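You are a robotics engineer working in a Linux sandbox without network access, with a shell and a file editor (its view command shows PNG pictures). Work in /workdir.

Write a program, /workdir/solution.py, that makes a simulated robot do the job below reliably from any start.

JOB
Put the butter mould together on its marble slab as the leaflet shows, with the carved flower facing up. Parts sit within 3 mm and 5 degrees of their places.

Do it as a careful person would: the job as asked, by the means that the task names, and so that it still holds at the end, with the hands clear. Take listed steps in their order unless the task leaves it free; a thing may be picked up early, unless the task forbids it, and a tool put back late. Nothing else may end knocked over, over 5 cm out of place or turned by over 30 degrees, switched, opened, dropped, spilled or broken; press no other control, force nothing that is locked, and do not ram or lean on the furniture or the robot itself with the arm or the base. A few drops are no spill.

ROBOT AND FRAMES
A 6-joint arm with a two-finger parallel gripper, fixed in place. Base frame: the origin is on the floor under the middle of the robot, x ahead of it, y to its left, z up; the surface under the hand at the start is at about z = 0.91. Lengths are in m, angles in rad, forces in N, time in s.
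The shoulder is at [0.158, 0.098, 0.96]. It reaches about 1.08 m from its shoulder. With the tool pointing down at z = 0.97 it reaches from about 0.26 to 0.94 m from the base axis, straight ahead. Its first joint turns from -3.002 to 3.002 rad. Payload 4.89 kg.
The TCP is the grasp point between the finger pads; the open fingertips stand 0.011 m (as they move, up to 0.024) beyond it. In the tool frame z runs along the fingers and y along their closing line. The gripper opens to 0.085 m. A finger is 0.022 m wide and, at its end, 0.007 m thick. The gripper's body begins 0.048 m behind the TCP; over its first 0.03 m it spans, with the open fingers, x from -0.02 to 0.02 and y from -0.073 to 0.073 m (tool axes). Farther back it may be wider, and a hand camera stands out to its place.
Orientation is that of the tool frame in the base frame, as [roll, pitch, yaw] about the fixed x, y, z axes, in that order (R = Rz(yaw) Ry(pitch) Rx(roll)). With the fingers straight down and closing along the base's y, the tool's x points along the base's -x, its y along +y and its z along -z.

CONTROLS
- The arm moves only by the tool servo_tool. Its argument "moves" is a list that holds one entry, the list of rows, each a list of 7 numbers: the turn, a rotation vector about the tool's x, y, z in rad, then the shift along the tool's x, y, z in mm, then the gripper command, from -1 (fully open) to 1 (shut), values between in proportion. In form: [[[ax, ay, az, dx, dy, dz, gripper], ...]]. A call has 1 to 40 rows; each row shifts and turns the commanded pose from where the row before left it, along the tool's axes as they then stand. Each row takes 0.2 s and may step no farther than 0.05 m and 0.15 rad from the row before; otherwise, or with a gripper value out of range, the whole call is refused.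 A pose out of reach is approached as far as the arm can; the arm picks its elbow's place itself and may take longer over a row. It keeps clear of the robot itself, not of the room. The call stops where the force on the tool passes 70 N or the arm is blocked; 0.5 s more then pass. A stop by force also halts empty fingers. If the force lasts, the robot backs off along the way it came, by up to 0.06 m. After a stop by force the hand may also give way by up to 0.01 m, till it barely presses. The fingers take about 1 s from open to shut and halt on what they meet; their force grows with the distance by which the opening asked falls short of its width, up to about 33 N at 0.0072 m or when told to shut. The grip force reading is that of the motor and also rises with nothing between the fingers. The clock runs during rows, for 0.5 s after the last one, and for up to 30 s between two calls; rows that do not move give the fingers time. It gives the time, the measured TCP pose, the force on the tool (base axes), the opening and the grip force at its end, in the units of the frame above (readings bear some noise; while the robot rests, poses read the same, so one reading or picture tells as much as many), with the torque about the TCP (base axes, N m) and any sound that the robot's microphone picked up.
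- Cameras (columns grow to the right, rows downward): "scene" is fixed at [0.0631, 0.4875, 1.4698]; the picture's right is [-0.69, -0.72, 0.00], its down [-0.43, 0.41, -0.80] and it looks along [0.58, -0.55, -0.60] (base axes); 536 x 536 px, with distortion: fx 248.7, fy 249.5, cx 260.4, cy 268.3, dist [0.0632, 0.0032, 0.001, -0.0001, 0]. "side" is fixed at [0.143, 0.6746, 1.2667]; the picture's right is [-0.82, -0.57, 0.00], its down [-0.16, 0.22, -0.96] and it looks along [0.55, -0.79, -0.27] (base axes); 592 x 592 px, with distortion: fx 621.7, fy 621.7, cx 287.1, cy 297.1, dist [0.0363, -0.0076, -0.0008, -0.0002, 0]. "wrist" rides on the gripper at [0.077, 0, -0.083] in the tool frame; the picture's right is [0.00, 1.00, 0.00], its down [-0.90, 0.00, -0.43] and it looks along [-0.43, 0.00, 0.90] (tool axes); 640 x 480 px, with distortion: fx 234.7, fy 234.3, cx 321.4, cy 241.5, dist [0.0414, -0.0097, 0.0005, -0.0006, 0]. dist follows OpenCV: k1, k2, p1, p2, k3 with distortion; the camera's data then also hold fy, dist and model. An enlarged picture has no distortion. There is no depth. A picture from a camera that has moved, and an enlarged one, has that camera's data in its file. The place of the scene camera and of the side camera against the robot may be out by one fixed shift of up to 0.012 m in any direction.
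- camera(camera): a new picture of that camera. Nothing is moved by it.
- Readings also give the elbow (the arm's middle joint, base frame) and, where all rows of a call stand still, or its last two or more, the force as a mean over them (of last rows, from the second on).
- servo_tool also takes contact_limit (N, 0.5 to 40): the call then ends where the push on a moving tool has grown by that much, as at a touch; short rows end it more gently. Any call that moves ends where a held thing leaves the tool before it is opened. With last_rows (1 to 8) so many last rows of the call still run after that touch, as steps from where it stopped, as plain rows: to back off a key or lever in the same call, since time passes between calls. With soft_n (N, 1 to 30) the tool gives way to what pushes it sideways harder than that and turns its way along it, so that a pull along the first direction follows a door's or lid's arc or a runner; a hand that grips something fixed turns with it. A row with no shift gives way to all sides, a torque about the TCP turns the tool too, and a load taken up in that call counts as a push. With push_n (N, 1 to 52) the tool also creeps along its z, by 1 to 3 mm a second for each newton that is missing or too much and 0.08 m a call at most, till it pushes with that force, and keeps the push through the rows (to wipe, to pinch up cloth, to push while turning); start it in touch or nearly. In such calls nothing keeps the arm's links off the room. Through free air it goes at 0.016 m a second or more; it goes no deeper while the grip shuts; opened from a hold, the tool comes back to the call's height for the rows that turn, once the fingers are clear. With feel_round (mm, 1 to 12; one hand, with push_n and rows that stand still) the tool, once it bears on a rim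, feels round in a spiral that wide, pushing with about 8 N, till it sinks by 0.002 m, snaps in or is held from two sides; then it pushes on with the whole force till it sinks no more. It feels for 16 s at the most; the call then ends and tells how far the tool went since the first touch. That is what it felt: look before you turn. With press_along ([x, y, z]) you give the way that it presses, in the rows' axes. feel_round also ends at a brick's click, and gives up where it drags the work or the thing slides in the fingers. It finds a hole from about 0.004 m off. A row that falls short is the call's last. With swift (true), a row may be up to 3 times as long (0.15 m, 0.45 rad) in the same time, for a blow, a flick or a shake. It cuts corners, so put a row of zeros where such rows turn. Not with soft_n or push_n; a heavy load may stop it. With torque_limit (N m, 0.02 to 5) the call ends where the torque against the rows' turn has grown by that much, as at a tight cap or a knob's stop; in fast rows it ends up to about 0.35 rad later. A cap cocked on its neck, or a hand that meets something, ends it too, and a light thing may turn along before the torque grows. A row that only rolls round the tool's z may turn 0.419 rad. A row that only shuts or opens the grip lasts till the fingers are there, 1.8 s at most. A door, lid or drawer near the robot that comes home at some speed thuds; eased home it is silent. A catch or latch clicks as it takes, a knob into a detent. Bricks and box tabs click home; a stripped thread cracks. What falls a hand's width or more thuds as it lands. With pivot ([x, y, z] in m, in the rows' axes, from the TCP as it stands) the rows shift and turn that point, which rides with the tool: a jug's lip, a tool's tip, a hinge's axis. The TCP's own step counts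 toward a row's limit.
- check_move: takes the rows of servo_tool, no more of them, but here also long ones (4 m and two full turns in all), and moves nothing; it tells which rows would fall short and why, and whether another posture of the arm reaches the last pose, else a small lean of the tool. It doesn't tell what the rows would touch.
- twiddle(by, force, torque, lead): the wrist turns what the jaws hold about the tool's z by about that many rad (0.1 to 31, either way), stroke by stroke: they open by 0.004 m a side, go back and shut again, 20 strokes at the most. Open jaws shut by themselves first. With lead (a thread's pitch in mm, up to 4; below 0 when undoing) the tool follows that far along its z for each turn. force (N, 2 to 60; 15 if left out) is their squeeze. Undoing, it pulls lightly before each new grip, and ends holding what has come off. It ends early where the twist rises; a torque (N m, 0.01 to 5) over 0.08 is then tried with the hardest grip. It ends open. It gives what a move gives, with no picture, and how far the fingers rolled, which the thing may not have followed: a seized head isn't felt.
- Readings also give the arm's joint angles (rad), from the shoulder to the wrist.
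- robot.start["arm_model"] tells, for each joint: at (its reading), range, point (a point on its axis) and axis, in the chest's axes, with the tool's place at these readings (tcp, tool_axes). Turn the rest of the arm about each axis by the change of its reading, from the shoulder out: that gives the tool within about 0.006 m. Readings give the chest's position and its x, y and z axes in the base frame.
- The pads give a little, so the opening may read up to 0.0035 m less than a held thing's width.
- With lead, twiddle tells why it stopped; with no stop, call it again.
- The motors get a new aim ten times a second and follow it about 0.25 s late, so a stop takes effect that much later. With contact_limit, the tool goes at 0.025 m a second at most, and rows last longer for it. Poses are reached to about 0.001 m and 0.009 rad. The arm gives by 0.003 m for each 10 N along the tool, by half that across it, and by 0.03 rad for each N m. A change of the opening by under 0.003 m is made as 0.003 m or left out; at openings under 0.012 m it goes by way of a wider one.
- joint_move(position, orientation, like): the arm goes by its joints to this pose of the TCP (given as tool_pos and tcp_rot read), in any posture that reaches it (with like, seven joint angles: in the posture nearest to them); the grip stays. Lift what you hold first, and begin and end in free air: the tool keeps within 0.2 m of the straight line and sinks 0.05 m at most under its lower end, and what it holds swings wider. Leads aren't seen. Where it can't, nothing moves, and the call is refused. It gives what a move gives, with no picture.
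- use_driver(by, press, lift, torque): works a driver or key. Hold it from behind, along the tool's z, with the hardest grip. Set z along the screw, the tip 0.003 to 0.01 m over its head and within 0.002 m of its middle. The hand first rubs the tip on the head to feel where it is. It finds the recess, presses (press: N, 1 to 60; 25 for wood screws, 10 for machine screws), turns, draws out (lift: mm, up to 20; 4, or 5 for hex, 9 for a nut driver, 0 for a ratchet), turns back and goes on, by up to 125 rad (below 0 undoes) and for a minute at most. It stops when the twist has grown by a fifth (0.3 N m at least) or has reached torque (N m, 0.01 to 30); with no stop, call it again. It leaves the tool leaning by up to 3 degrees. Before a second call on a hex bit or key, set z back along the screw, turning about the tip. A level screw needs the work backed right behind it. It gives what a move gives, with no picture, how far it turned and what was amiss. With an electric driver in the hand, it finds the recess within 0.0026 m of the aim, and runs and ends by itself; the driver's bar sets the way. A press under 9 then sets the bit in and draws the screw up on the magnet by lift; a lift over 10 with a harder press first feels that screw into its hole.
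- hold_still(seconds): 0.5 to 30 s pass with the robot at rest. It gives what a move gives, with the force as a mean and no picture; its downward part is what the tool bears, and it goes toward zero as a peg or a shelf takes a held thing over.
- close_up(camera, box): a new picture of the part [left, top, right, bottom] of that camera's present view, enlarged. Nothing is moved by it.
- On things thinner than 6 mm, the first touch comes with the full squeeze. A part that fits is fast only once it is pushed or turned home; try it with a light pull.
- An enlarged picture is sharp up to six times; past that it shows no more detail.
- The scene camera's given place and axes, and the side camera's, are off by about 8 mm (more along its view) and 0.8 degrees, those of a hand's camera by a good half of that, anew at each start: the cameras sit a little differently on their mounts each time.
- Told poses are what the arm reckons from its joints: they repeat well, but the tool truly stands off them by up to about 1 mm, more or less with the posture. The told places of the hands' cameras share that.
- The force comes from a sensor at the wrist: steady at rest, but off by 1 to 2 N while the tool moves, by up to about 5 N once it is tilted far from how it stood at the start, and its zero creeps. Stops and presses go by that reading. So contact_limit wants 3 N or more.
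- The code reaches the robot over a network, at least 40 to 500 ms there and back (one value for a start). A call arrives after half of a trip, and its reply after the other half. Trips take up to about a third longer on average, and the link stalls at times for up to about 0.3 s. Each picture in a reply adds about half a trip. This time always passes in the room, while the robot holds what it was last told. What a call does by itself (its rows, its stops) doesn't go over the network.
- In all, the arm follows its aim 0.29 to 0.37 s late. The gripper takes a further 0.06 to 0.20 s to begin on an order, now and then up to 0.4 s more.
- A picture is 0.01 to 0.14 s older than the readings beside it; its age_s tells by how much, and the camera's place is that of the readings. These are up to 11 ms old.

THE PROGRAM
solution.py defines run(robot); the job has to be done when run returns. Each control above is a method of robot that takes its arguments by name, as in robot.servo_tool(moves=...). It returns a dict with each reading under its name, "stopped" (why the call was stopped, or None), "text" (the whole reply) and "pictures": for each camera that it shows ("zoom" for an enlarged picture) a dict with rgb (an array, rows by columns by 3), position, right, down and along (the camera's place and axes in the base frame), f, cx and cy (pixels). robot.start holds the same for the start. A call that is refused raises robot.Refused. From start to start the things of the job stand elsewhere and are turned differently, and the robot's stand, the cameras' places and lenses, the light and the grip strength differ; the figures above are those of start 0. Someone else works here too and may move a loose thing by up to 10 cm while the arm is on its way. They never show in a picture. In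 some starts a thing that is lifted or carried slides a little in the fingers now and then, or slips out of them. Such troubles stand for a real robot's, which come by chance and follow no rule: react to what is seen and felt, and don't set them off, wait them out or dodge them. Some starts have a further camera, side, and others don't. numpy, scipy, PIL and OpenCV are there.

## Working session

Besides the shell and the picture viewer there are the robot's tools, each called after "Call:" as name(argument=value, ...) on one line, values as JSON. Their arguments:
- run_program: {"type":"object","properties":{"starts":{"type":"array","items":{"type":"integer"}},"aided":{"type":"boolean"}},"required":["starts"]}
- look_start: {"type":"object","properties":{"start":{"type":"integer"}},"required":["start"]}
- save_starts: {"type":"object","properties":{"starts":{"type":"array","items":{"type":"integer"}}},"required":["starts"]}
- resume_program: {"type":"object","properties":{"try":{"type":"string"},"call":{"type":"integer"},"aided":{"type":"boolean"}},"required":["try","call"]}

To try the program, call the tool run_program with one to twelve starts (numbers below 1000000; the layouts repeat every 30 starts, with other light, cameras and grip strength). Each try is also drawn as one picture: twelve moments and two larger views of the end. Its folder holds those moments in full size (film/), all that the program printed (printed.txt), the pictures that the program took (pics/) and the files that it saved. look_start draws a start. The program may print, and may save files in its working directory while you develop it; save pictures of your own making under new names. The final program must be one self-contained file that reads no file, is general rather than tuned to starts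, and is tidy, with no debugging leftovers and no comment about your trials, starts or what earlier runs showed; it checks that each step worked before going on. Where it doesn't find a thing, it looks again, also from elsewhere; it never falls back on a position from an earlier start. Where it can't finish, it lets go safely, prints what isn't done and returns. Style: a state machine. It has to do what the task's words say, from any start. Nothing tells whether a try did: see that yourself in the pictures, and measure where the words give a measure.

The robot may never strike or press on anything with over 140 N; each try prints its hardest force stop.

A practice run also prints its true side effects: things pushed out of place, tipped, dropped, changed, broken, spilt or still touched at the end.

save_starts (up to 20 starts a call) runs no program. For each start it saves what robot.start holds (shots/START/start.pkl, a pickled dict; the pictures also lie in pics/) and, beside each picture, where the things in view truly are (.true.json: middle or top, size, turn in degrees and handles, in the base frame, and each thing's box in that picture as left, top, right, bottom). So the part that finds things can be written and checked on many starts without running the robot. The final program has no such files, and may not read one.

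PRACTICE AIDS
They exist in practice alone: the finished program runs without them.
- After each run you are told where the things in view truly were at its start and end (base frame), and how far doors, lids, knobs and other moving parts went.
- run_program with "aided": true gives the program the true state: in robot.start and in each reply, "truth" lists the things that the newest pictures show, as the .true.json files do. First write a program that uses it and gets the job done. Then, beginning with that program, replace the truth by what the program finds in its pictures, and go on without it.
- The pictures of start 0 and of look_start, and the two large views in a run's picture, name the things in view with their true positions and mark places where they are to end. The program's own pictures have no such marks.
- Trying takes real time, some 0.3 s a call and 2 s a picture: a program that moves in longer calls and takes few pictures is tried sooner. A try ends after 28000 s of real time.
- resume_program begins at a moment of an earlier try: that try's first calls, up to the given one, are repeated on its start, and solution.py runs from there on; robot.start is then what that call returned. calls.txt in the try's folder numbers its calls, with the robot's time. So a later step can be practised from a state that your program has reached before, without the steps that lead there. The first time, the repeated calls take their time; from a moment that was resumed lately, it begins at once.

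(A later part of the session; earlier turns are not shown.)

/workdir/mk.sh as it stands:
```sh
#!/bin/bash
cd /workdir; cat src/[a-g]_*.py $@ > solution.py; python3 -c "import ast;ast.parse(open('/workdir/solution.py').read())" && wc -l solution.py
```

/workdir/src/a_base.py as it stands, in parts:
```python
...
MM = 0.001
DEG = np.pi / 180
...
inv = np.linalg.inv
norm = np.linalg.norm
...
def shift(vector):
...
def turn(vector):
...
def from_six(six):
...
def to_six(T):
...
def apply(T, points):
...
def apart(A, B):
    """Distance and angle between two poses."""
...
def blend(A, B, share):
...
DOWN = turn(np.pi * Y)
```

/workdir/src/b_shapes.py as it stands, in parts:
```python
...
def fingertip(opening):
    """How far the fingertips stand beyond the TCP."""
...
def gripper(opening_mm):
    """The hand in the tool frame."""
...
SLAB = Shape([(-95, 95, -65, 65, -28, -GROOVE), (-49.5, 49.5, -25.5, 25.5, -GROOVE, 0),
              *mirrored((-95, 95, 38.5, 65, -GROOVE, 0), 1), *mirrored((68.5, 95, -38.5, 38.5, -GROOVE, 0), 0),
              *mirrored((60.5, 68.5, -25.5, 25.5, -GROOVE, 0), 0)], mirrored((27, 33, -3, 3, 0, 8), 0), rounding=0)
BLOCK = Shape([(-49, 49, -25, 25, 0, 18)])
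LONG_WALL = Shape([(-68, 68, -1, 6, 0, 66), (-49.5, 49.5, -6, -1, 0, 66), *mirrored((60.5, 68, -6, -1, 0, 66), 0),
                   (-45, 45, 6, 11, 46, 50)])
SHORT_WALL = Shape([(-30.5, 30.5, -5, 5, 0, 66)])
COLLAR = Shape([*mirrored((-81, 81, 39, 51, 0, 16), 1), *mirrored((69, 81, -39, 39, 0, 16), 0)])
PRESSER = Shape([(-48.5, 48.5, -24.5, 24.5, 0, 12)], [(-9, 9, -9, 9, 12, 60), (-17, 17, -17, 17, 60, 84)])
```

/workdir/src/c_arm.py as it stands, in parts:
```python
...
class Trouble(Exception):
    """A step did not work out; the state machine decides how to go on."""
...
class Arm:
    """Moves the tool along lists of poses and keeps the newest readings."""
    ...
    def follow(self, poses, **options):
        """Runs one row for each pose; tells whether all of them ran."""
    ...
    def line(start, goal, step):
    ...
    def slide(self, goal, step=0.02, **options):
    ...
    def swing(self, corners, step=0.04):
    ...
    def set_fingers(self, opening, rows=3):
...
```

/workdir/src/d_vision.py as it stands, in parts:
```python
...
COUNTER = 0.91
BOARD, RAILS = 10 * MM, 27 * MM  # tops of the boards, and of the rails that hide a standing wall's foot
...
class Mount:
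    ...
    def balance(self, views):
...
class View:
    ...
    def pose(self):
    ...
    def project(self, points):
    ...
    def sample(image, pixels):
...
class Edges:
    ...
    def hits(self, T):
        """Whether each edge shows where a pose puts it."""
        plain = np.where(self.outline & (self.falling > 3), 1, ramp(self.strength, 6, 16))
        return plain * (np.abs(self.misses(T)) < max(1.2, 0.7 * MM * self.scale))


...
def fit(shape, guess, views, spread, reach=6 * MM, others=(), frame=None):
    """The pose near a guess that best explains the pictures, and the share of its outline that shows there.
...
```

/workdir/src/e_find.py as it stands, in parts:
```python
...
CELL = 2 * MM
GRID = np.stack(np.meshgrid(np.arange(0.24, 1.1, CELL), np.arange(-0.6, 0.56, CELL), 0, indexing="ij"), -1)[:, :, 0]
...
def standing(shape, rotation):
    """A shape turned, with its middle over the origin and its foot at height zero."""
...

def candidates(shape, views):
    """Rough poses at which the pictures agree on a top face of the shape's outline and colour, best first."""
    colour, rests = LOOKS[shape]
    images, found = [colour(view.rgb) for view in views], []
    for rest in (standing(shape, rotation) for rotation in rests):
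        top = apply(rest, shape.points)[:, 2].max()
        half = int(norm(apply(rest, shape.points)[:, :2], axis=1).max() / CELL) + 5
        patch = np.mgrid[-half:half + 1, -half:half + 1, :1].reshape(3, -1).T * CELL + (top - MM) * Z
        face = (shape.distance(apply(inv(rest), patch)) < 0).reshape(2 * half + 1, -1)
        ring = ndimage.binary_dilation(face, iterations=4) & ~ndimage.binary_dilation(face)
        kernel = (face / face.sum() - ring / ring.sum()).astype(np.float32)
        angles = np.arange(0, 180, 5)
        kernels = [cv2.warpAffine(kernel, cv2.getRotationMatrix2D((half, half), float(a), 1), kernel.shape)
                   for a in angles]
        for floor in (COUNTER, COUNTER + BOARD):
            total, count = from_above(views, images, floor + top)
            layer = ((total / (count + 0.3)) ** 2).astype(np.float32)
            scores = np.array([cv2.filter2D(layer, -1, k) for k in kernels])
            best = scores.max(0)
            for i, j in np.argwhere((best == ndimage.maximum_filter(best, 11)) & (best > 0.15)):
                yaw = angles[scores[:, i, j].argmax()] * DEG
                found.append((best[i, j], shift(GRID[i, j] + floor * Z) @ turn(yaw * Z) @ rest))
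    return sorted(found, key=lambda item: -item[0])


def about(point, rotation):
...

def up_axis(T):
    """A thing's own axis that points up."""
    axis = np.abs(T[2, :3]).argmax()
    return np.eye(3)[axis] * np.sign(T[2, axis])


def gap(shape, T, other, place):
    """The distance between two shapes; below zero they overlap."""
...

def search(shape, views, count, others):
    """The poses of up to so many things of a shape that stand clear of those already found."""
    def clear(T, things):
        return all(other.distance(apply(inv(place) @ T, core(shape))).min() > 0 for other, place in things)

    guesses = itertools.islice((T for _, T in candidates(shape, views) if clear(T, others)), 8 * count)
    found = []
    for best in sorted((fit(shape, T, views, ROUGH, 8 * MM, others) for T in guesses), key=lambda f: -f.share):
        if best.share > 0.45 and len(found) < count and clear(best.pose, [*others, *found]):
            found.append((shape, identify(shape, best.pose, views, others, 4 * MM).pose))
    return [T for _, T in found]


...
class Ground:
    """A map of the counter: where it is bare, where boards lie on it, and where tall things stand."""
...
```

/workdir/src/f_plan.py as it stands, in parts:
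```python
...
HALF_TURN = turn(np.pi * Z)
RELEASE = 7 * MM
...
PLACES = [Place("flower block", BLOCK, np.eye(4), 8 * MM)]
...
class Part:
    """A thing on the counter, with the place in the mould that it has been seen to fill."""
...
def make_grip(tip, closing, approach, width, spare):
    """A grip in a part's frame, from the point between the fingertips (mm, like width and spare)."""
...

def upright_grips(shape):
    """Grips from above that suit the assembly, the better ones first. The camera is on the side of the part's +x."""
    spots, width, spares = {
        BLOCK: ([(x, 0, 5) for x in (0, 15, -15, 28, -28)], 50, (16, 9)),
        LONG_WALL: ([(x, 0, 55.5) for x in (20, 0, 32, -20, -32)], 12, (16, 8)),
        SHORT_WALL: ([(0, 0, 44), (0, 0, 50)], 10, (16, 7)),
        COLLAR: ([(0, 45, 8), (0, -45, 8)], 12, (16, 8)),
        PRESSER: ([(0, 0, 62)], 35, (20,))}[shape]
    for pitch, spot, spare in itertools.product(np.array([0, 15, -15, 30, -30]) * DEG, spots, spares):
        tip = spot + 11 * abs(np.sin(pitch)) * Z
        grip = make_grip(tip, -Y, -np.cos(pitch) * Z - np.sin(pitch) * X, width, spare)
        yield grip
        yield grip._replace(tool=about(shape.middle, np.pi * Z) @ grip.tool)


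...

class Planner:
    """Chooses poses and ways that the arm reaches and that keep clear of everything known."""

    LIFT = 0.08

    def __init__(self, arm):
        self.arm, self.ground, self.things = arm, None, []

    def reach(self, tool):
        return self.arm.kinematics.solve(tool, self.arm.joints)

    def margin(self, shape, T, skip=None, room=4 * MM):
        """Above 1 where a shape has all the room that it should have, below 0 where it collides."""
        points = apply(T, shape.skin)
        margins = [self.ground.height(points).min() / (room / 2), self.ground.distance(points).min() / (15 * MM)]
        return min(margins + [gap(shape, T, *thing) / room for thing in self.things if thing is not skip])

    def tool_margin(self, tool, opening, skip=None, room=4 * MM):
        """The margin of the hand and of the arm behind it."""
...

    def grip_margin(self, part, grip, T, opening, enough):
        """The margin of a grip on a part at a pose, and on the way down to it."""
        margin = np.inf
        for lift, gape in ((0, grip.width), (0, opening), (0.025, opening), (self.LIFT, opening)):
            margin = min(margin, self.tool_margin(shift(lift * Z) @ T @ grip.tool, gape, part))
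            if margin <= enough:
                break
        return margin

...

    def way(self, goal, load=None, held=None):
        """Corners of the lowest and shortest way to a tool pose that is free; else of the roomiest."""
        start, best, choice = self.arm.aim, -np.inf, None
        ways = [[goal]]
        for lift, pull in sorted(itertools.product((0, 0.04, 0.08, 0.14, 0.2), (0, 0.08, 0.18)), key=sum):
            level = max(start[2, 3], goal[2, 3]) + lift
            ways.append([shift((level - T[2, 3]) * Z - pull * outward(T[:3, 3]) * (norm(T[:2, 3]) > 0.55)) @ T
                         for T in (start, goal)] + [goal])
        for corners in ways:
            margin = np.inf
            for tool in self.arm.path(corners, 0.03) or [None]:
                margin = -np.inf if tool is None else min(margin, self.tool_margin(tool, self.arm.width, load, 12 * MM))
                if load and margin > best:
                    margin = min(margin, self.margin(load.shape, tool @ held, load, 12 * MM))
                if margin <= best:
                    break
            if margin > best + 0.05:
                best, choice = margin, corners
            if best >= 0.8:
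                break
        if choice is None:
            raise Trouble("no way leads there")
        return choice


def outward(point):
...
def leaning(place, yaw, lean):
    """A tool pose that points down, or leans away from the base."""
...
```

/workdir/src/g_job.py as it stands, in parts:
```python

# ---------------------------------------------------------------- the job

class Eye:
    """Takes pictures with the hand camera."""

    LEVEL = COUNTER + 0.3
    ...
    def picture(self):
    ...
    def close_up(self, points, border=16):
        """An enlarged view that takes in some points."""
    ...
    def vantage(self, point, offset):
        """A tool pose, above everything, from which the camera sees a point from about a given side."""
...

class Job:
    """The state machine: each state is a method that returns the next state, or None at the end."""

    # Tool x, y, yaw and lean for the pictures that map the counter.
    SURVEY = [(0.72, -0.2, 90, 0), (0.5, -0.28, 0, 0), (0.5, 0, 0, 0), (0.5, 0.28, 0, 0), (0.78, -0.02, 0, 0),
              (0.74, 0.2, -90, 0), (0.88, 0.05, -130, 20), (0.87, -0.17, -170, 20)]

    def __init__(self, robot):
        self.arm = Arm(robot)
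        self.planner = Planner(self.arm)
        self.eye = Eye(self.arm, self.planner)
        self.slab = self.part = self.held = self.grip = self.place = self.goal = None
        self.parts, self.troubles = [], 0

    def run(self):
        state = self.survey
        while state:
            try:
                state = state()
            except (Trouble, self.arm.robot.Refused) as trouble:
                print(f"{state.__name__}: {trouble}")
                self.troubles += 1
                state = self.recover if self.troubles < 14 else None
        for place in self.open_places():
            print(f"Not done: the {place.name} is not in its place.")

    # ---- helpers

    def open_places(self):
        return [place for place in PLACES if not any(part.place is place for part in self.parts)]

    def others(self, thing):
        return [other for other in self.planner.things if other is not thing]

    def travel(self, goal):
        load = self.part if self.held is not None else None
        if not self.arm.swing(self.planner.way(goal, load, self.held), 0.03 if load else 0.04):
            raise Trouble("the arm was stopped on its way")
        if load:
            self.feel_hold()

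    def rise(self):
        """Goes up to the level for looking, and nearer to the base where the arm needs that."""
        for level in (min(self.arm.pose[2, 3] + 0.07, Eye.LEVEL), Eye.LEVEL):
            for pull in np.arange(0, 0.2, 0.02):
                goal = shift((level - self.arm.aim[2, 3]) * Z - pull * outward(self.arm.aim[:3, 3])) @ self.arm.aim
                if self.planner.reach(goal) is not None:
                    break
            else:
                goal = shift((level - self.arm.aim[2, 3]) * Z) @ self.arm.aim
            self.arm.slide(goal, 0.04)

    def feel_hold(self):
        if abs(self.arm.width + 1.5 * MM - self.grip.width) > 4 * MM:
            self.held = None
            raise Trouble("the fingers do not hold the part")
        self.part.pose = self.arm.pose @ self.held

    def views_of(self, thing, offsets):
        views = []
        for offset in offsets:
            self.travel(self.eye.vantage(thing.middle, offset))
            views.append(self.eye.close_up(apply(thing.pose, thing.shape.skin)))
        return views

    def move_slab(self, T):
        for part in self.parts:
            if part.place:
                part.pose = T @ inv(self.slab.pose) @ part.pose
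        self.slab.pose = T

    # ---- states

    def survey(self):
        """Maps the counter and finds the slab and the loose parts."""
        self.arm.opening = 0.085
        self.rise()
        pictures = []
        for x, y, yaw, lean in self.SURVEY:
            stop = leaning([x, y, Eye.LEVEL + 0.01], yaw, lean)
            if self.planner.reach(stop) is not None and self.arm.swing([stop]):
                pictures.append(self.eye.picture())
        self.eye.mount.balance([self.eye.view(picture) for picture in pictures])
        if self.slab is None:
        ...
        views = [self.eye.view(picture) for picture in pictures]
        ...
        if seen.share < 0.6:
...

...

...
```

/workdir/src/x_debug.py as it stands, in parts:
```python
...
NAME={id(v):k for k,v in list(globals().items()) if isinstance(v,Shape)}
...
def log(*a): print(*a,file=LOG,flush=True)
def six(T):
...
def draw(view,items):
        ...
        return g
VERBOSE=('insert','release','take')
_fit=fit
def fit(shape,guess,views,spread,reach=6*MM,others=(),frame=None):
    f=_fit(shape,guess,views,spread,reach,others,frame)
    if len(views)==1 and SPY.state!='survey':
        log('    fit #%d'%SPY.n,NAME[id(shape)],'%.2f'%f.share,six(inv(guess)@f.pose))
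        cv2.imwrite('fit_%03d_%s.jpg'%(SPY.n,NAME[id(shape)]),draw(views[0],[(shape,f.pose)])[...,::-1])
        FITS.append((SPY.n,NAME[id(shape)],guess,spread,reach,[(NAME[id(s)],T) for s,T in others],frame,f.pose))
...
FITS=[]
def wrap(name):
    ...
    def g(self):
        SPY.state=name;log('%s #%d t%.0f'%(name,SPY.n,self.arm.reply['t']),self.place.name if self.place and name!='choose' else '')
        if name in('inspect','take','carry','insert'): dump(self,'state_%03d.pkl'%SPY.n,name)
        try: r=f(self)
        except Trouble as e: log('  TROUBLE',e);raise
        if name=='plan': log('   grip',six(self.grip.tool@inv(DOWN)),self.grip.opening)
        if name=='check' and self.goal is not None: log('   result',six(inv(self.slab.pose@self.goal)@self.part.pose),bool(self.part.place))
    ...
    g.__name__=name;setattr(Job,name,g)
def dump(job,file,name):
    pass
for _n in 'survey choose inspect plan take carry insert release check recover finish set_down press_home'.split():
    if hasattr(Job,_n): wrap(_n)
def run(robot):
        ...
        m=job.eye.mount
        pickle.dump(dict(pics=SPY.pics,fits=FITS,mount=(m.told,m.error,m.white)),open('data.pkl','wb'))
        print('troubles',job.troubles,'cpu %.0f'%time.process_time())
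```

View /workdir/v/a.png

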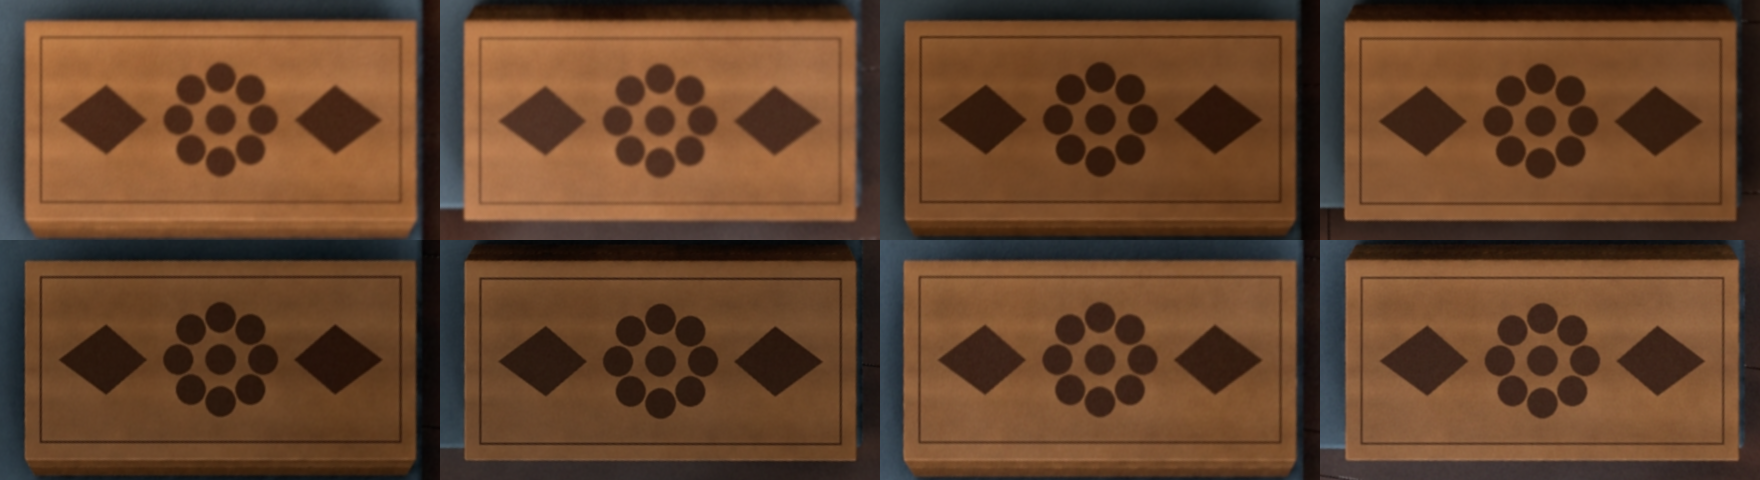

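```bash
cd /workdir && cp -r src src_old1 && python3 - <<'E'
import re
def edit(p,*pairs):
    s=open(p).read()
    for a,b in pairs:
        assert a in s,(p,a)
        s=s.replace(a,b)
    open(p,'w').write(s)
edit('src/d_vision.py',("max(1.2, 0.7 * MM * self.scale)","max(1.2, 0.9 * MM * self.scale)"))
edit('src/e_find.py',
("def candidates(shape, views):","def candidates(shape, views, floors):"),
("for floor in (COUNTER, COUNTER + BOARD):","for floor in floors:"),
("def search(shape, views, count, others):","def search(shape, views, count, others, floors=(COUNTER, COUNTER + BOARD)):"),
("candidates(shape, views) if","candidates(shape, views, floors) if"),
('''def up_axis(T):''','''def flower_sign(T, views):
    """Above zero where the block's upper face shows the flower's dark petals, below zero where it is plain."""
    ring = np.array([[np.cos(a), np.sin(a), 0] for a in np.arange(8) * np.pi / 4])
    sign = 0
    for view in views:
        if apply(inv(T), view.pose[:3, 3])[2] > 0.06:
            petals, wood = (np.median(view.sample(view.rgb, view.project(apply(T, (radius * ring + 18 * Z) * MM)))[..., 0])
                            for radius in (10.5, 17))
            sign += 0.72 - petals / wood
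    return sign


def up_axis(T):'''))
s=open('src/f_plan.py').read()
a=s.index("def upright_grips");b=s.index("class Planner")
s=s[:a]+'''def upright_grips(shape, pitches=(0, 15, -15, 30, -30)):
    """Grips from above, the better ones first."""
    spots, width, spares = {
        BLOCK: ([(x, 0, 5) for x in (0, 15, -15, 28, -28)], 50, (16, 9)),
        LONG_WALL: ([(x, 0, 55.5) for x in (20, 0, 32, -20, -32)], 12, (16, 8)),
        SHORT_WALL: ([(0, 0, 44), (0, 0, 50)], 10, (16, 7)),
        COLLAR: ([(0, 45, 8), (0, -45, 8)], 12, (16, 8)),
        PRESSER: ([(0, 0, 62)], 35, (20,))}[shape]
    if shape is LONG_WALL and max(pitches) > 30:
        spots += [(56, 0, 55.5), (-56, 0, 55.5)]
    for pitch, spot, spare in itertools.product(np.array(pitches) * DEG, spots, spares):
        tip = spot + 11 * abs(np.sin(pitch)) * Z
        grip = make_grip(tip, -Y, -np.cos(pitch) * Z - np.sin(pitch) * X, width, spare)
        yield grip
        yield grip._replace(tool=about(shape.middle * Z, np.pi * Z) @ grip.tool)


def turning_grips(shape, up, then):
    """Slanted grips that hold a part both with one axis up and, after a quarter turn, with another."""
    body = shape.high[:2].max(0), shape.low[:2].min(0)
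    middle, half = (body[0] + body[1]) / 2 / MM, (body[0] - body[1]) / 2 / MM
    closing = np.cross(up, then)
    width = round(2 * abs(half @ closing))
    for depth, inset, slant, spare, sign in itertools.product(
            (20, 12, 8, 5, 2, 0), (45, 25, 13), np.array([45, 35, 55]) * DEG, (18, 9), (1, -1)):
        tip = middle + up * (abs(half @ up) - depth) + then * (abs(half @ then) - inset)
        if depth < 2 * abs(half @ up) - 6 and inset < abs(half @ then):
            yield make_grip(tip, sign * closing, -np.cos(slant) * up - np.sin(slant) * then, width, spare)


def next_up(part):
    """The axes that may point up after the next quarter turn of a part that has to be set upright."""
    if part.shape is SHORT_WALL:
        return [Z, -Z]
    return [Z] if part.up[0] else [X, -X]


'''+s[b:]
a=s.index("    def grip_margin");b=s.index("    def way(")
s=s[:a]+'''    def lifts(self, tool):
        """Two tool poses on the way up from a grip; the upper lies nearer to the base where the arm needs that."""
        tops = [shift(self.LIFT * Z - pull * outward(tool[:3, 3])) @ tool for pull in (0, 0.015, 0.03, 0.05)]
        return shift(0.025 * Z) @ tool, next((top for top in tops if self.reach(top) is not None), tops[0])

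    def grip_margin(self, part, grip, T, opening, enough):
        """The margin of a grip on a part at a pose, and on the way down to it."""
        tool = T @ grip.tool
        margin = self.tool_margin(tool, grip.width, part)
        if margin <= enough or any(apart(tool, other)[0] < 0.02 and apart(tool, other)[1] < 0.2 for other in self.avoid):
            return -np.inf
        low, top = self.lifts(tool)
        for stop in (tool, low, top):
            margin = min(margin, self.tool_margin(stop, opening, part))
            if margin <= enough:
                return margin
        if norm((top - low)[:2, 3]) > MM:
            margin = min(margin, *(self.margin(part.shape, blend(low, top, share) @ inv(grip.tool), part)
                                   for share in (0.3, 0.6, 1)))
        return margin

    def choose(self, part, options):
        """Of grips, each with some goals: the first pair that leaves room at both ends, else the roomiest, or None."""
        best, choice = 0.3, None
        for grip, goals in options:
            if gap(gripper(round(grip.width / MM)), grip.tool, part.shape, np.eye(4)) < -0.8 * MM:
                continue
            taking = self.grip_margin(part, grip, part.pose, grip.opening, best)
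            for goal in goals if taking > best else ():
                margin = min(taking, self.grip_margin(part, grip, goal, grip.width + RELEASE, best))
                if margin > best:
                    best, choice = margin, (grip, goal)
                if best >= min(taking, 1):
                    break
            if best >= 1:
                break
        return choice

    def free_spots(self, part):
        """Roomy spots of bare counter well within reach."""
        room = ndimage.distance_transform_edt(self.ground.bare)[::10, ::10] * CELL
        spots = GRID[::10, ::10].reshape(-1, 3) + COUNTER * Z
        clear = np.min([shape.distance(apply(inv(T), spots)) for shape, T in self.others(part)], 0)
        room = np.min([room.ravel() + 0.02, clear, self.ground.distance(spots) - 0.02], 0)
        costs = norm(spots - part.middle, axis=1) + 4 * np.maximum(np.abs(norm(spots[:, :2], axis=1) - 0.58) - 0.08, 0)
        costs += 40 * np.maximum(0.11 - room, 0)
        chosen = []
        for index in np.argsort(costs):
            if len(chosen) < 3 and room[index] > 0.07 and all(norm(spots[index] - spot) > 0.1 for spot in chosen):
                chosen.append(spots[index])
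        return chosen

    def resting_poses(self, part, up):
        """Poses on free spots with an axis of the part pointing up, those that need the least turning first."""
        rest = standing(part.shape, pose(axes=Rotation.align_vectors([Z], [up])[0].as_matrix()))
        turned = sorted((turn(yaw * DEG * Z) @ rest for yaw in range(0, 360, 45)), key=lambda T: apart(T, part.pose)[1])
        poses = [shift(spot) @ T for spot in self.free_spots(part) for T in turned]
        return [T for T in poses if self.margin(part.shape, shift(5 * MM * Z) @ T, part) >= 1]

'''+s[b:]
s=s.replace("""        self.arm, self.ground, self.things = arm, None, []
""","""        self.arm, self.ground, self.things = arm, None, []
        self.avoid = []  # tool poses at which the hand met something unseen

    def others(self, thing):
        return [other for other in self.things if other is not thing]
""").replace("for thing in self.things if thing is not skip])","for thing in self.others(skip)])")
open('src/f_plan.py','w').write(s)

s=open('src/g_job.py').read()
a=s.index("class Job:")
s=s[:a]+'''class Job:
    """The state machine: each state is a method that returns the next state, or None at the end."""

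    # Tool x, y, yaw and lean for the pictures that map the counter.
    SURVEY = [(0.72, -0.2, 90, 0), (0.5, -0.28, 0, 0), (0.5, 0, 0, 0), (0.5, 0.28, 0, 0), (0.78, -0.02, 0, 0),
              (0.74, 0.2, -90, 0), (0.88, 0.05, -130, 20), (0.87, -0.17, -170, 20)]
    # Sideways steps (mm, along and across a part) that are tried when it stands on a rim.
    NUDGES = [(0, 0), (0, 0.9), (0, -0.9), (1, 0), (-1, 0), (1, 0.9), (-1, -0.9), (-1, 0.9), (1, -0.9),
              (0, 1.8), (0, -1.8), (2, 0), (-2, 0), (2, 1), (-2, -1), (-2, 1), (2, -1)]
    MOST_TROUBLES, MOST_GRIPS = 14, 30

    def __init__(self, robot):
        self.arm = Arm(robot)
        self.planner = Planner(self.arm)
        self.eye = Eye(self.arm, self.planner)
        self.slab, self.parts = None, []
        self.part = self.place = self.grip = None  # what is being worked on
        self.held = None  # the part's pose in the tool frame, while the fingers hold it
        self.goal = None  # where it is to go: in the slab's frame if it has a place, else in the base frame
        self.seat = None  # the same in the frame of the arm's readings
        self.awkward = None  # where a part stood for which there was no grip
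        self.troubles = self.grips = self.surveys = 0

    def run(self):
        state = self.survey
        while state:
            try:
                state = state()
            except (Trouble, self.arm.robot.Refused) as trouble:
                print(f"{state.__name__}: {trouble}")
                self.troubles += 1
                self.arm.aim = self.arm.pose
                if state in (self.let_go, self.finish):
                    break
                state = self.recover if self.troubles < self.MOST_TROUBLES else self.let_go
        for place in self.open_places():
            print(f"Not done: the {place.name} is not in its place.")

    # ---- helpers

    def open_places(self):
        return [place for place in PLACES if not any(part.place is place for part in self.parts)]

    def travel(self, goal):
        load = self.part if self.held is not None else None
        arrived = self.arm.swing(self.planner.way(goal, load, self.held), 0.03 if load else 0.04)
        if load:
            self.feel_hold()
        if not arrived:
            raise Trouble("the arm was stopped on its way")

    def lift(self):
        low, top = self.planner.lifts(self.arm.aim)
        self.arm.slide(low, 0.007)
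        self.arm.slide(top, 0.015)

    def rise(self):
        """Goes up to the level for looking, and nearer to the base where the arm needs that."""
        for level in (min(self.arm.pose[2, 3] + 0.07, Eye.LEVEL), Eye.LEVEL):
            goals = [shift((level - self.arm.aim[2, 3]) * Z - pull * outward(self.arm.aim[:3, 3])) @ self.arm.aim
                     for pull in np.arange(0, 0.2, 0.02)]
            self.arm.slide(next((goal for goal in goals if self.planner.reach(goal) is not None), goals[0]), 0.04)

    def feel_hold(self):
        self.part.pose = self.arm.pose @ self.held
        if self.arm.width < 5 * MM:
            self.held = None
            raise Trouble("the part has slipped out of the fingers")

    def look_at_hold(self, view):
        """Measures how the part sits between the fingers: nearly as it was gripped, unless it has plainly slid."""
        def measure(held, along, pitch, reach):
            spread = [2 * along, 0.5 * MM, along, 0.006, pitch, 0.006]
            return fit(self.part.shape, view.tool @ held, [view], spread, reach, frame=view.tool)

        seen = measure(self.held, 0.5 * MM, 0.006, 4 * MM)
        if seen.share < 0.8:
            pads = fingertip(self.grip.width) * Z
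            starts = [about(pads, pitch * DEG * Y) @ self.held for pitch in (0, 8, -8, 18, -18)]
            slid = max((measure(held, 4 * MM, 0.1, 8 * MM) for held in starts), key=lambda f: f.evidence)
            if slid.share > seen.share + 0.12:
                seen = slid
        if seen.share < 0.4:
            raise Trouble("the part has shifted too far in the fingers")
        self.part.pose, self.held = seen.pose, inv(view.tool) @ seen.pose

    def height(self):
        """How far the held part stands over its seat."""
        return apply(self.arm.pose @ self.held, self.part.shape.middle)[2] - apply(self.seat, self.part.shape.middle)[2]

    def views_of(self, thing, across):
        """Close views of a thing from two opposite sides."""
        views = []
        for side in sorted((across, -across), key=lambda side: (thing.middle - self.arm.aim[:3, 3]) @ side):
            self.travel(self.eye.vantage(thing.middle, 0.11 * side))
            views.append(self.eye.close_up(np.vstack([apply(T, shape.skin) for shape, T in (thing, self.part)])))
        return views

    def move_slab(self, T):
        for part in self.parts:
            if part.place:
                part.pose = T @ inv(self.slab.pose) @ part.pose
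        self.slab.pose = T

    def look_at_slab(self, views, reach=3 * MM):
        seen = fit(SLAB, self.slab.pose, views, FLAT, reach, self.parts)
        if seen.share < 0.65:
            raise Trouble("the slab is no longer where it was seen")
        self.move_slab(seen.pose)

    def seats(self):
        """The open places of the part's kind, each with the ways round in which the part fills it."""
        turns = [np.eye(4)] if self.part.shape is LONG_WALL else [np.eye(4), HALF_TURN]
        return [(place, place.pose @ T) for place in self.open_places() if place.shape is self.part.shape for T in turns]

    def calibrate(self, views):
        """Looks at the slab from four sides, to learn how the camera truly sits and where the slab lies."""
        for slab in search(SLAB, views, 1, []):
            views = []
            for yaw, pitch in ((-100, 15), (0, 25), (0, 0), (100, 15)):
                tool = shift(slab[:3, 3]) @ turn(yaw * DEG * Z) @ DOWN @ turn(pitch * DEG * Y)
                tool = tool @ shift(-apply(self.eye.mount.told, 0.28 * Z))
                if self.planner.reach(tool) is not None and self.arm.swing([tool]):
                    views.append(self.eye.close_up(apply(slab, SLAB.skin), 30))
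            slab, misfit = calibrate(self.eye.mount, slab, views)
            if len(views) > 2 and misfit < 1.5 * MM:
                return slab
        raise Trouble("the slab is not seen clearly")

    # ---- states

    def survey(self):
        """Maps the counter and finds the slab and the loose parts; each time from somewhat other places."""
        self.rise()
        self.arm.opening = 0.085
        aside = 0.03 * np.array([np.cos(2.4 * self.surveys) - 1, np.sin(2.4 * self.surveys), 0])
        self.surveys += 1
        pictures = []
        for x, y, yaw, lean in self.SURVEY:
            stop = leaning([x, y, Eye.LEVEL + 0.01] + aside, yaw, lean)
            if self.planner.reach(stop) is not None and self.arm.swing([stop]):
                pictures.append(self.eye.picture())
        if self.slab is None:
            self.eye.mount.balance([self.eye.view(picture) for picture in pictures])
            self.slab = Part(SLAB, self.calibrate([self.eye.view(picture) for picture in pictures]))
        views = [self.eye.view(picture) for picture in pictures]
        self.parts = [part for part in self.parts if part.place]
        if fit(SLAB, self.slab.pose, views, FLAT, 3 * MM, self.parts).share < 0.7:
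            for T in search(SLAB, views, 1, [], [COUNTER]):
                self.move_slab(min(T, T @ HALF_TURN, key=lambda T: apart(T, self.slab.pose)[1]))
        for floors in ((COUNTER, COUNTER + BOARD), COUNTER + np.array([20, 30, 45, 62, 82]) * MM):
            for shape in (COLLAR, BLOCK, PRESSER, LONG_WALL, SHORT_WALL):
                count = sum(place.shape is shape for place in PLACES) - sum(part.shape is shape for part in self.parts)
                if count:
                    self.parts += [Part(shape, T) for T in search(shape, views, count, [self.slab, *self.parts], floors)]
        self.planner.things = [self.slab, *self.parts]
        self.planner.ground = Ground(views, self.planner.things)
        return self.choose

    def choose(self):
        """Takes up the leaflet's next step, with the fitting part that is nearest to the slab."""
        if not self.open_places() or self.grips >= self.MOST_GRIPS:
            return self.finish
        place = self.open_places()[0]
        loose = [part for part in self.parts if part.shape is place.shape and not part.place]
        if not loose:
            raise Trouble(f"the {place.name} is not in sight")
        self.part = min(loose, key=lambda part: norm(part.middle - self.slab.middle)
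                        + (self.awkward is not None and norm(part.middle - self.awkward) < 0.02))
        return self.inspect

    def inspect(self):
        """Looks at the part from both sides, to tell exactly how it stands."""
        part = self.part
        views = self.views_of(part, outward(part.pose[:3, 2 if part.up[1] else 1]))
        seen = identify(part.shape, part.pose, views, self.planner.others(part), 7 * MM)
        if seen.share < 0.5:
            raise Trouble("the part is no longer where it was seen")
        part.pose = seen.pose
        flipped = part.pose @ about(part.shape.middle, np.pi * Y)
        if part.shape is BLOCK and flower_sign(flipped, views) > flower_sign(part.pose, views):
            part.pose = flipped
        if part.shape is SHORT_WALL and part.up[2] < 0:
            part.pose = flipped
        for place, goal in self.seats():
            distance, angle = apart(self.slab.pose @ goal, part.pose)
            if distance < 2.5 * MM and angle < 3 * DEG:
                part.place = place
                return self.choose
        return self.plan

    def plan(self):
        """Chooses a grip, and where the part goes with it: into the mould, or first to a free spot."""
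        part, planner = self.part, self.planner
        if part.up[2] == 1:
            seats = self.seats()
            goals = [self.slab.pose @ shift(place.drop * Z) @ goal for place, goal in seats]
            choice = planner.choose(part, ((grip, goals) for grip in upright_grips(part.shape)))
            if choice:
                self.grip = choice[0]
                self.place, self.goal = next(seat for seat, goal in zip(seats, goals) if goal is choice[1])
                return self.take
            goals = planner.resting_poses(part, Z)
            options = ((grip, goals) for grip in upright_grips(part.shape, (0, 15, -15, 30, -30, 45, -45, 60, -60)))
        else:
            ways = [zip(turning_grips(part.shape, part.up, up), itertools.repeat(planner.resting_poses(part, up)))
                    for up in next_up(part)]
            options = itertools.chain.from_iterable(zip(*ways))
        choice = planner.choose(part, options)
        if choice is None:
            self.awkward = part.middle
            planner.avoid.clear()
            raise Trouble("no grip leaves room for the hand")
        self.place, (self.grip, self.goal) = None, choice
        return self.take

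    def take(self):
        """Grips the part and lifts it, after a last look from close by."""
        arm, part, grip = self.arm, self.part, self.grip
        self.grips += 1
        arm.opening = grip.opening
        self.travel(self.planner.lifts(part.pose @ grip.tool)[1])
        view = self.eye.close_up(apply(part.pose, part.shape.skin))
        spread = [2 * MM, 2 * MM, 0.5 * MM, 0.006, 0.006, 0.03]
        seen = fit(part.shape, part.pose, [view], spread, 4 * MM, self.planner.others(part))
        if seen.share < 0.5:
            raise Trouble("the part is no longer where it was seen")
        part.pose = seen.pose
        goal = arm.pose @ inv(view.tool) @ part.pose @ grip.tool
        low = shift(0.025 * Z) @ goal
        arm.follow(arm.line(arm.aim, low, 0.005) + arm.line(low, goal, 0.003) + [goal], contact_limit=5)
        if apart(arm.pose, goal)[0] > 3.5 * MM:
            self.planner.avoid.append(goal)
            raise Trouble("the fingers met something on their way down")
        arm.set_fingers(0, 5)
        if abs(arm.width + MM - grip.width) > 3.5 * MM:
            self.planner.avoid.append(goal)
            raise Trouble("the fingers did not close on the part as planned")
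        self.held = from_six(to_six(inv(arm.pose) @ goal) * [1, 0, 1, 0, 1, 0]) @ inv(grip.tool)
        self.lift()
        self.feel_hold()
        return self.carry if self.place else self.set_down

    def carry(self):
        """Brings the part over its place and lines it up by sight."""
        arm, part = self.arm, self.part
        hover = shift((self.place.entry + 12 * MM) * Z)
        self.travel(shift(0.02 * Z) @ hover @ self.slab.pose @ self.goal @ inv(self.held))
        for _ in range(5):
            view = self.eye.close_up(apply(self.slab.pose, SLAB.skin))
            self.look_at_hold(view)
            self.look_at_slab([view])
            self.seat = arm.pose @ inv(view.tool) @ self.slab.pose @ self.goal
            tool = shift(self.place.drop * Z) @ self.seat @ inv(self.held)
            if self.planner.tool_margin(tool, self.grip.width + RELEASE, part) < -0.25:
                raise Trouble("the part has slid so far that the hand would not clear the mould")
            distance, angle = apart(arm.pose @ self.held, hover @ self.seat)
            if distance < 1.5 * MM and angle < 0.7 * DEG:
                break
            arm.slide(hover @ self.seat @ inv(self.held) @ inv(arm.pose) @ arm.aim, 0.008)
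            self.feel_hold()
        return self.insert

    def insert(self):
        """Lowers the part by feel; where it meets a rim, it is raised and tried a little to the side."""
        arm, drop = self.arm, self.place.drop
        centre, lowest = arm.aim[:3, 3], self.height()
        nudges = iter(self.NUDGES)
        while True:
            depth = self.height() - (drop or -1.5 * MM)
            through = arm.slide(shift(-depth * Z) @ arm.aim, 0.0012, contact_limit=4)
            self.feel_hold()
            if through or self.height() < drop + 4 * MM:
                return self.release
            if self.height() < lowest - 4 * MM:
                centre, lowest, nudges = arm.aim[:3, 3], self.height(), iter(self.NUDGES)
            nudge = next(nudges, None)
            if nudge is None:
                raise Trouble("the part does not go in")
            raised = shift(3 * MM * Z) @ arm.aim
            aside = (centre - raised[:3, 3]) * (1 - Z) + self.seat[:3, :2] @ nudge * MM
            arm.follow([raised, shift(aside) @ raised, shift(aside) @ raised])

    def set_down(self):
        """Stands the part on a free spot of the counter."""
        arm = self.arm
        self.seat = self.goal
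        self.travel(shift(0.04 * Z) @ self.seat @ inv(self.held))
        if self.troubles == 0 or self.place is None:
            self.look_at_hold(self.eye.close_up(apply(self.part.pose, self.part.shape.skin)))
        arm.slide(shift(0.015 * Z) @ self.seat @ inv(self.held) @ inv(arm.pose) @ arm.aim, 0.008)
        arm.slide(shift(-(self.height() + 6 * MM) * Z) @ arm.aim, 0.001, contact_limit=3)
        self.feel_hold()
        if self.height() > 12 * MM:
            self.planner.avoid.append(self.seat @ inv(self.held))
            raise Trouble("something lies on the free spot")
        self.place = None
        return self.release

    def release(self):
        self.arm.set_fingers(self.grip.width + RELEASE, 4)
        self.held = None
        self.lift()
        return self.check if self.place else self.inspect

    def check(self):
        """Looks from two sides whether the part sits in its place."""
        part = self.part
        part.pose = self.slab.pose @ self.goal
        views = self.views_of(self.slab, outward(part.pose[:3, 1]))
        self.look_at_slab(views)
        seat = self.slab.pose @ self.goal
        seen = fit(part.shape, seat, views, [3 * MM] * 3 + [0.03] * 3, 2.4 * MM, self.planner.others(part))
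        part.pose = seen.pose
        distance, angle = apart(seat, seen.pose)
        if seen.share < 0.4 or distance > 2.8 * MM or angle > 3 * DEG:
            raise Trouble(f"the {self.place.name} does not sit in its place")
        part.place = self.place
        return self.choose

    def recover(self):
        """Backs away, puts down what the hand still holds, and looks at everything anew."""
        arm, part = self.arm, self.part
        if self.held is None or arm.width < 5 * MM:
            self.held = None
            arm.set_fingers(max(arm.width, self.grip.opening if self.grip else 0))
            return self.survey
        self.lift()
        self.feel_hold()
        grip = self.grip._replace(tool=inv(self.held))
        for goal in self.planner.resting_poses(part, part.up):
            if self.planner.grip_margin(part, grip, goal, grip.width + RELEASE, 0.3) > 0.3:
                self.goal = goal
                return self.set_down
        return self.let_go

    def let_go(self):
        """Gives up: lowers what the hand still holds until it rests on something, and opens the fingers."""
        arm = self.arm
        if self.held is not None:
            arm.slide(shift((COUNTER - arm.aim[2, 3]) * Z) @ arm.aim, 0.003, contact_limit=4)
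            self.held = None
        arm.set_fingers(min(arm.width + 12 * MM, 0.085))
        return self.finish

    def finish(self):
        """Takes the hand clear."""
        self.rise()


def run(robot):
    Job(robot).run()
'''
s=s.replace('''# ---------------------------------------------------------------- the job
''','''# ---------------------------------------------------------------- the job

FLAT = [2 * MM, 2 * MM, 0.5 * MM, 0.003, 0.003, 0.02]  # how far the slab may be off where it was last seen

''')
open('src/g_job.py','w').write(s)
edit('src/x_debug.py',
("if len(views)==1 and SPY.state!='survey':","if SPY.state not in('survey','inspect'):"),
("        cv2.imwrite('fit_%03d_%s.jpg'%(SPY.n,NAME[id(shape)]),draw(views[0],[(shape,f.pose)])[...,::-1])","        cv2.imwrite('fit_%03d_%s.jpg'%(SPY.n,NAME[id(shape)]),np.hstack([draw(v,[(shape,f.pose)]) for v in views])[...,::-1])"),
("self.place.name if self.place and name!='choose' else '')","NAME[id(self.part.shape)] if self.part and name!='choose' else '')"),
("        if name in('inspect','take','carry','insert'): dump(self,'state_%03d.pkl'%SPY.n,name)\n","        if name=='plan': PLANS.append(dict(n=SPY.n,things=[(NAME[id(t.shape)],t.pose,next((k for k,p in enumerate(PLACES) if p is t.place),None)) for t in self.planner.things],part=self.planner.things.index(self.part),joints=self.arm.joints,aim=self.arm.aim,ground=self.planner.ground.__dict__))\n"),
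("        if name=='plan': log('   grip',six(self.grip.tool@inv(DOWN)),self.grip.opening)","        if name=='plan': log('   grip',six(self.grip.tool@inv(DOWN)),'%.0f'%(self.grip.opening/MM),'->',self.place.name if self.place else six(self.goal))\n        if name=='inspect': log('   pose',self.part.middle/MM,self.part.up,'tilt %.1f'%(np.arccos(min(1,np.abs(self.part.pose[2,:3]).max()))/DEG))\n        if name=='survey': log('   found',[(NAME[id(t.shape)],(t.middle/MM).round().tolist(),t.up.tolist()) for t in self.planner.things if not t.place])"),
("FITS=[]","FITS=[];PLANS=[]"),
("fits=FITS,","fits=FITS,plans=PLANS,start={k:v for k,v in robot.start.items() if k!='pictures'},"),
("VERBOSE=('insert','release','take')","VERBOSE=('insert','take','set_down','recover')"),
("set_down press_home","set_down let_go press_home"),
("def dump(job,file,name):\n    pass\n","""_identify=identify
def identify(shape,guess,views,others,reach):
    f=_identify(shape,guess,views,others,reach)
    if SPY.state=='inspect':
        log('    identify %.2f'%f.share,six(inv(guess)@f.pose))
        cv2.imwrite('fit_%03d_%s.jpg'%(SPY.n,NAME[id(shape)]),np.hstack([draw(v,[(shape,f.pose)]) for v in views])[...,::-1])
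    return f
"""))
E
./mk.sh src/x_debug.py; cat > summ.py <<'E'
import sys,glob,re
for d in sorted(glob.glob(f'/workdir/runs/{sys.argv[1]}_start*'),key=lambda d:int(d.split('start')[1])):
    if sys.argv[2:] and d.split('start')[1] not in sys.argv[2:]: continue
    L=open(d+'/log.txt').read().split('\n');out=[];st=''
    for k,l in enumerate(L):
        if l and not l.startswith(' '):
            st=l.split()
            if st[0]=='insert':
                n=0
                for m in L[k+1:]:
                    if not m.startswith(' '): break
                    n+='contact_limit' in m and 'stopped' in m;last=m
                h=re.findall(r'\[([^\]]*)\]',last)[0].split()[2]
                out.append(f"{st[-1][:2]}({n},{float(h):.0f})")
            if st[0]=='set_down': out.append('down')
        if 'TROUBLE' in l: out.append(f'!{st[0]}{st[1]}:{l[10:45]}')
    print(d.split('_')[-1],' '.join(out),st[2] if len(st)>2 else '')
E
```

```text
1316 solution.py
```

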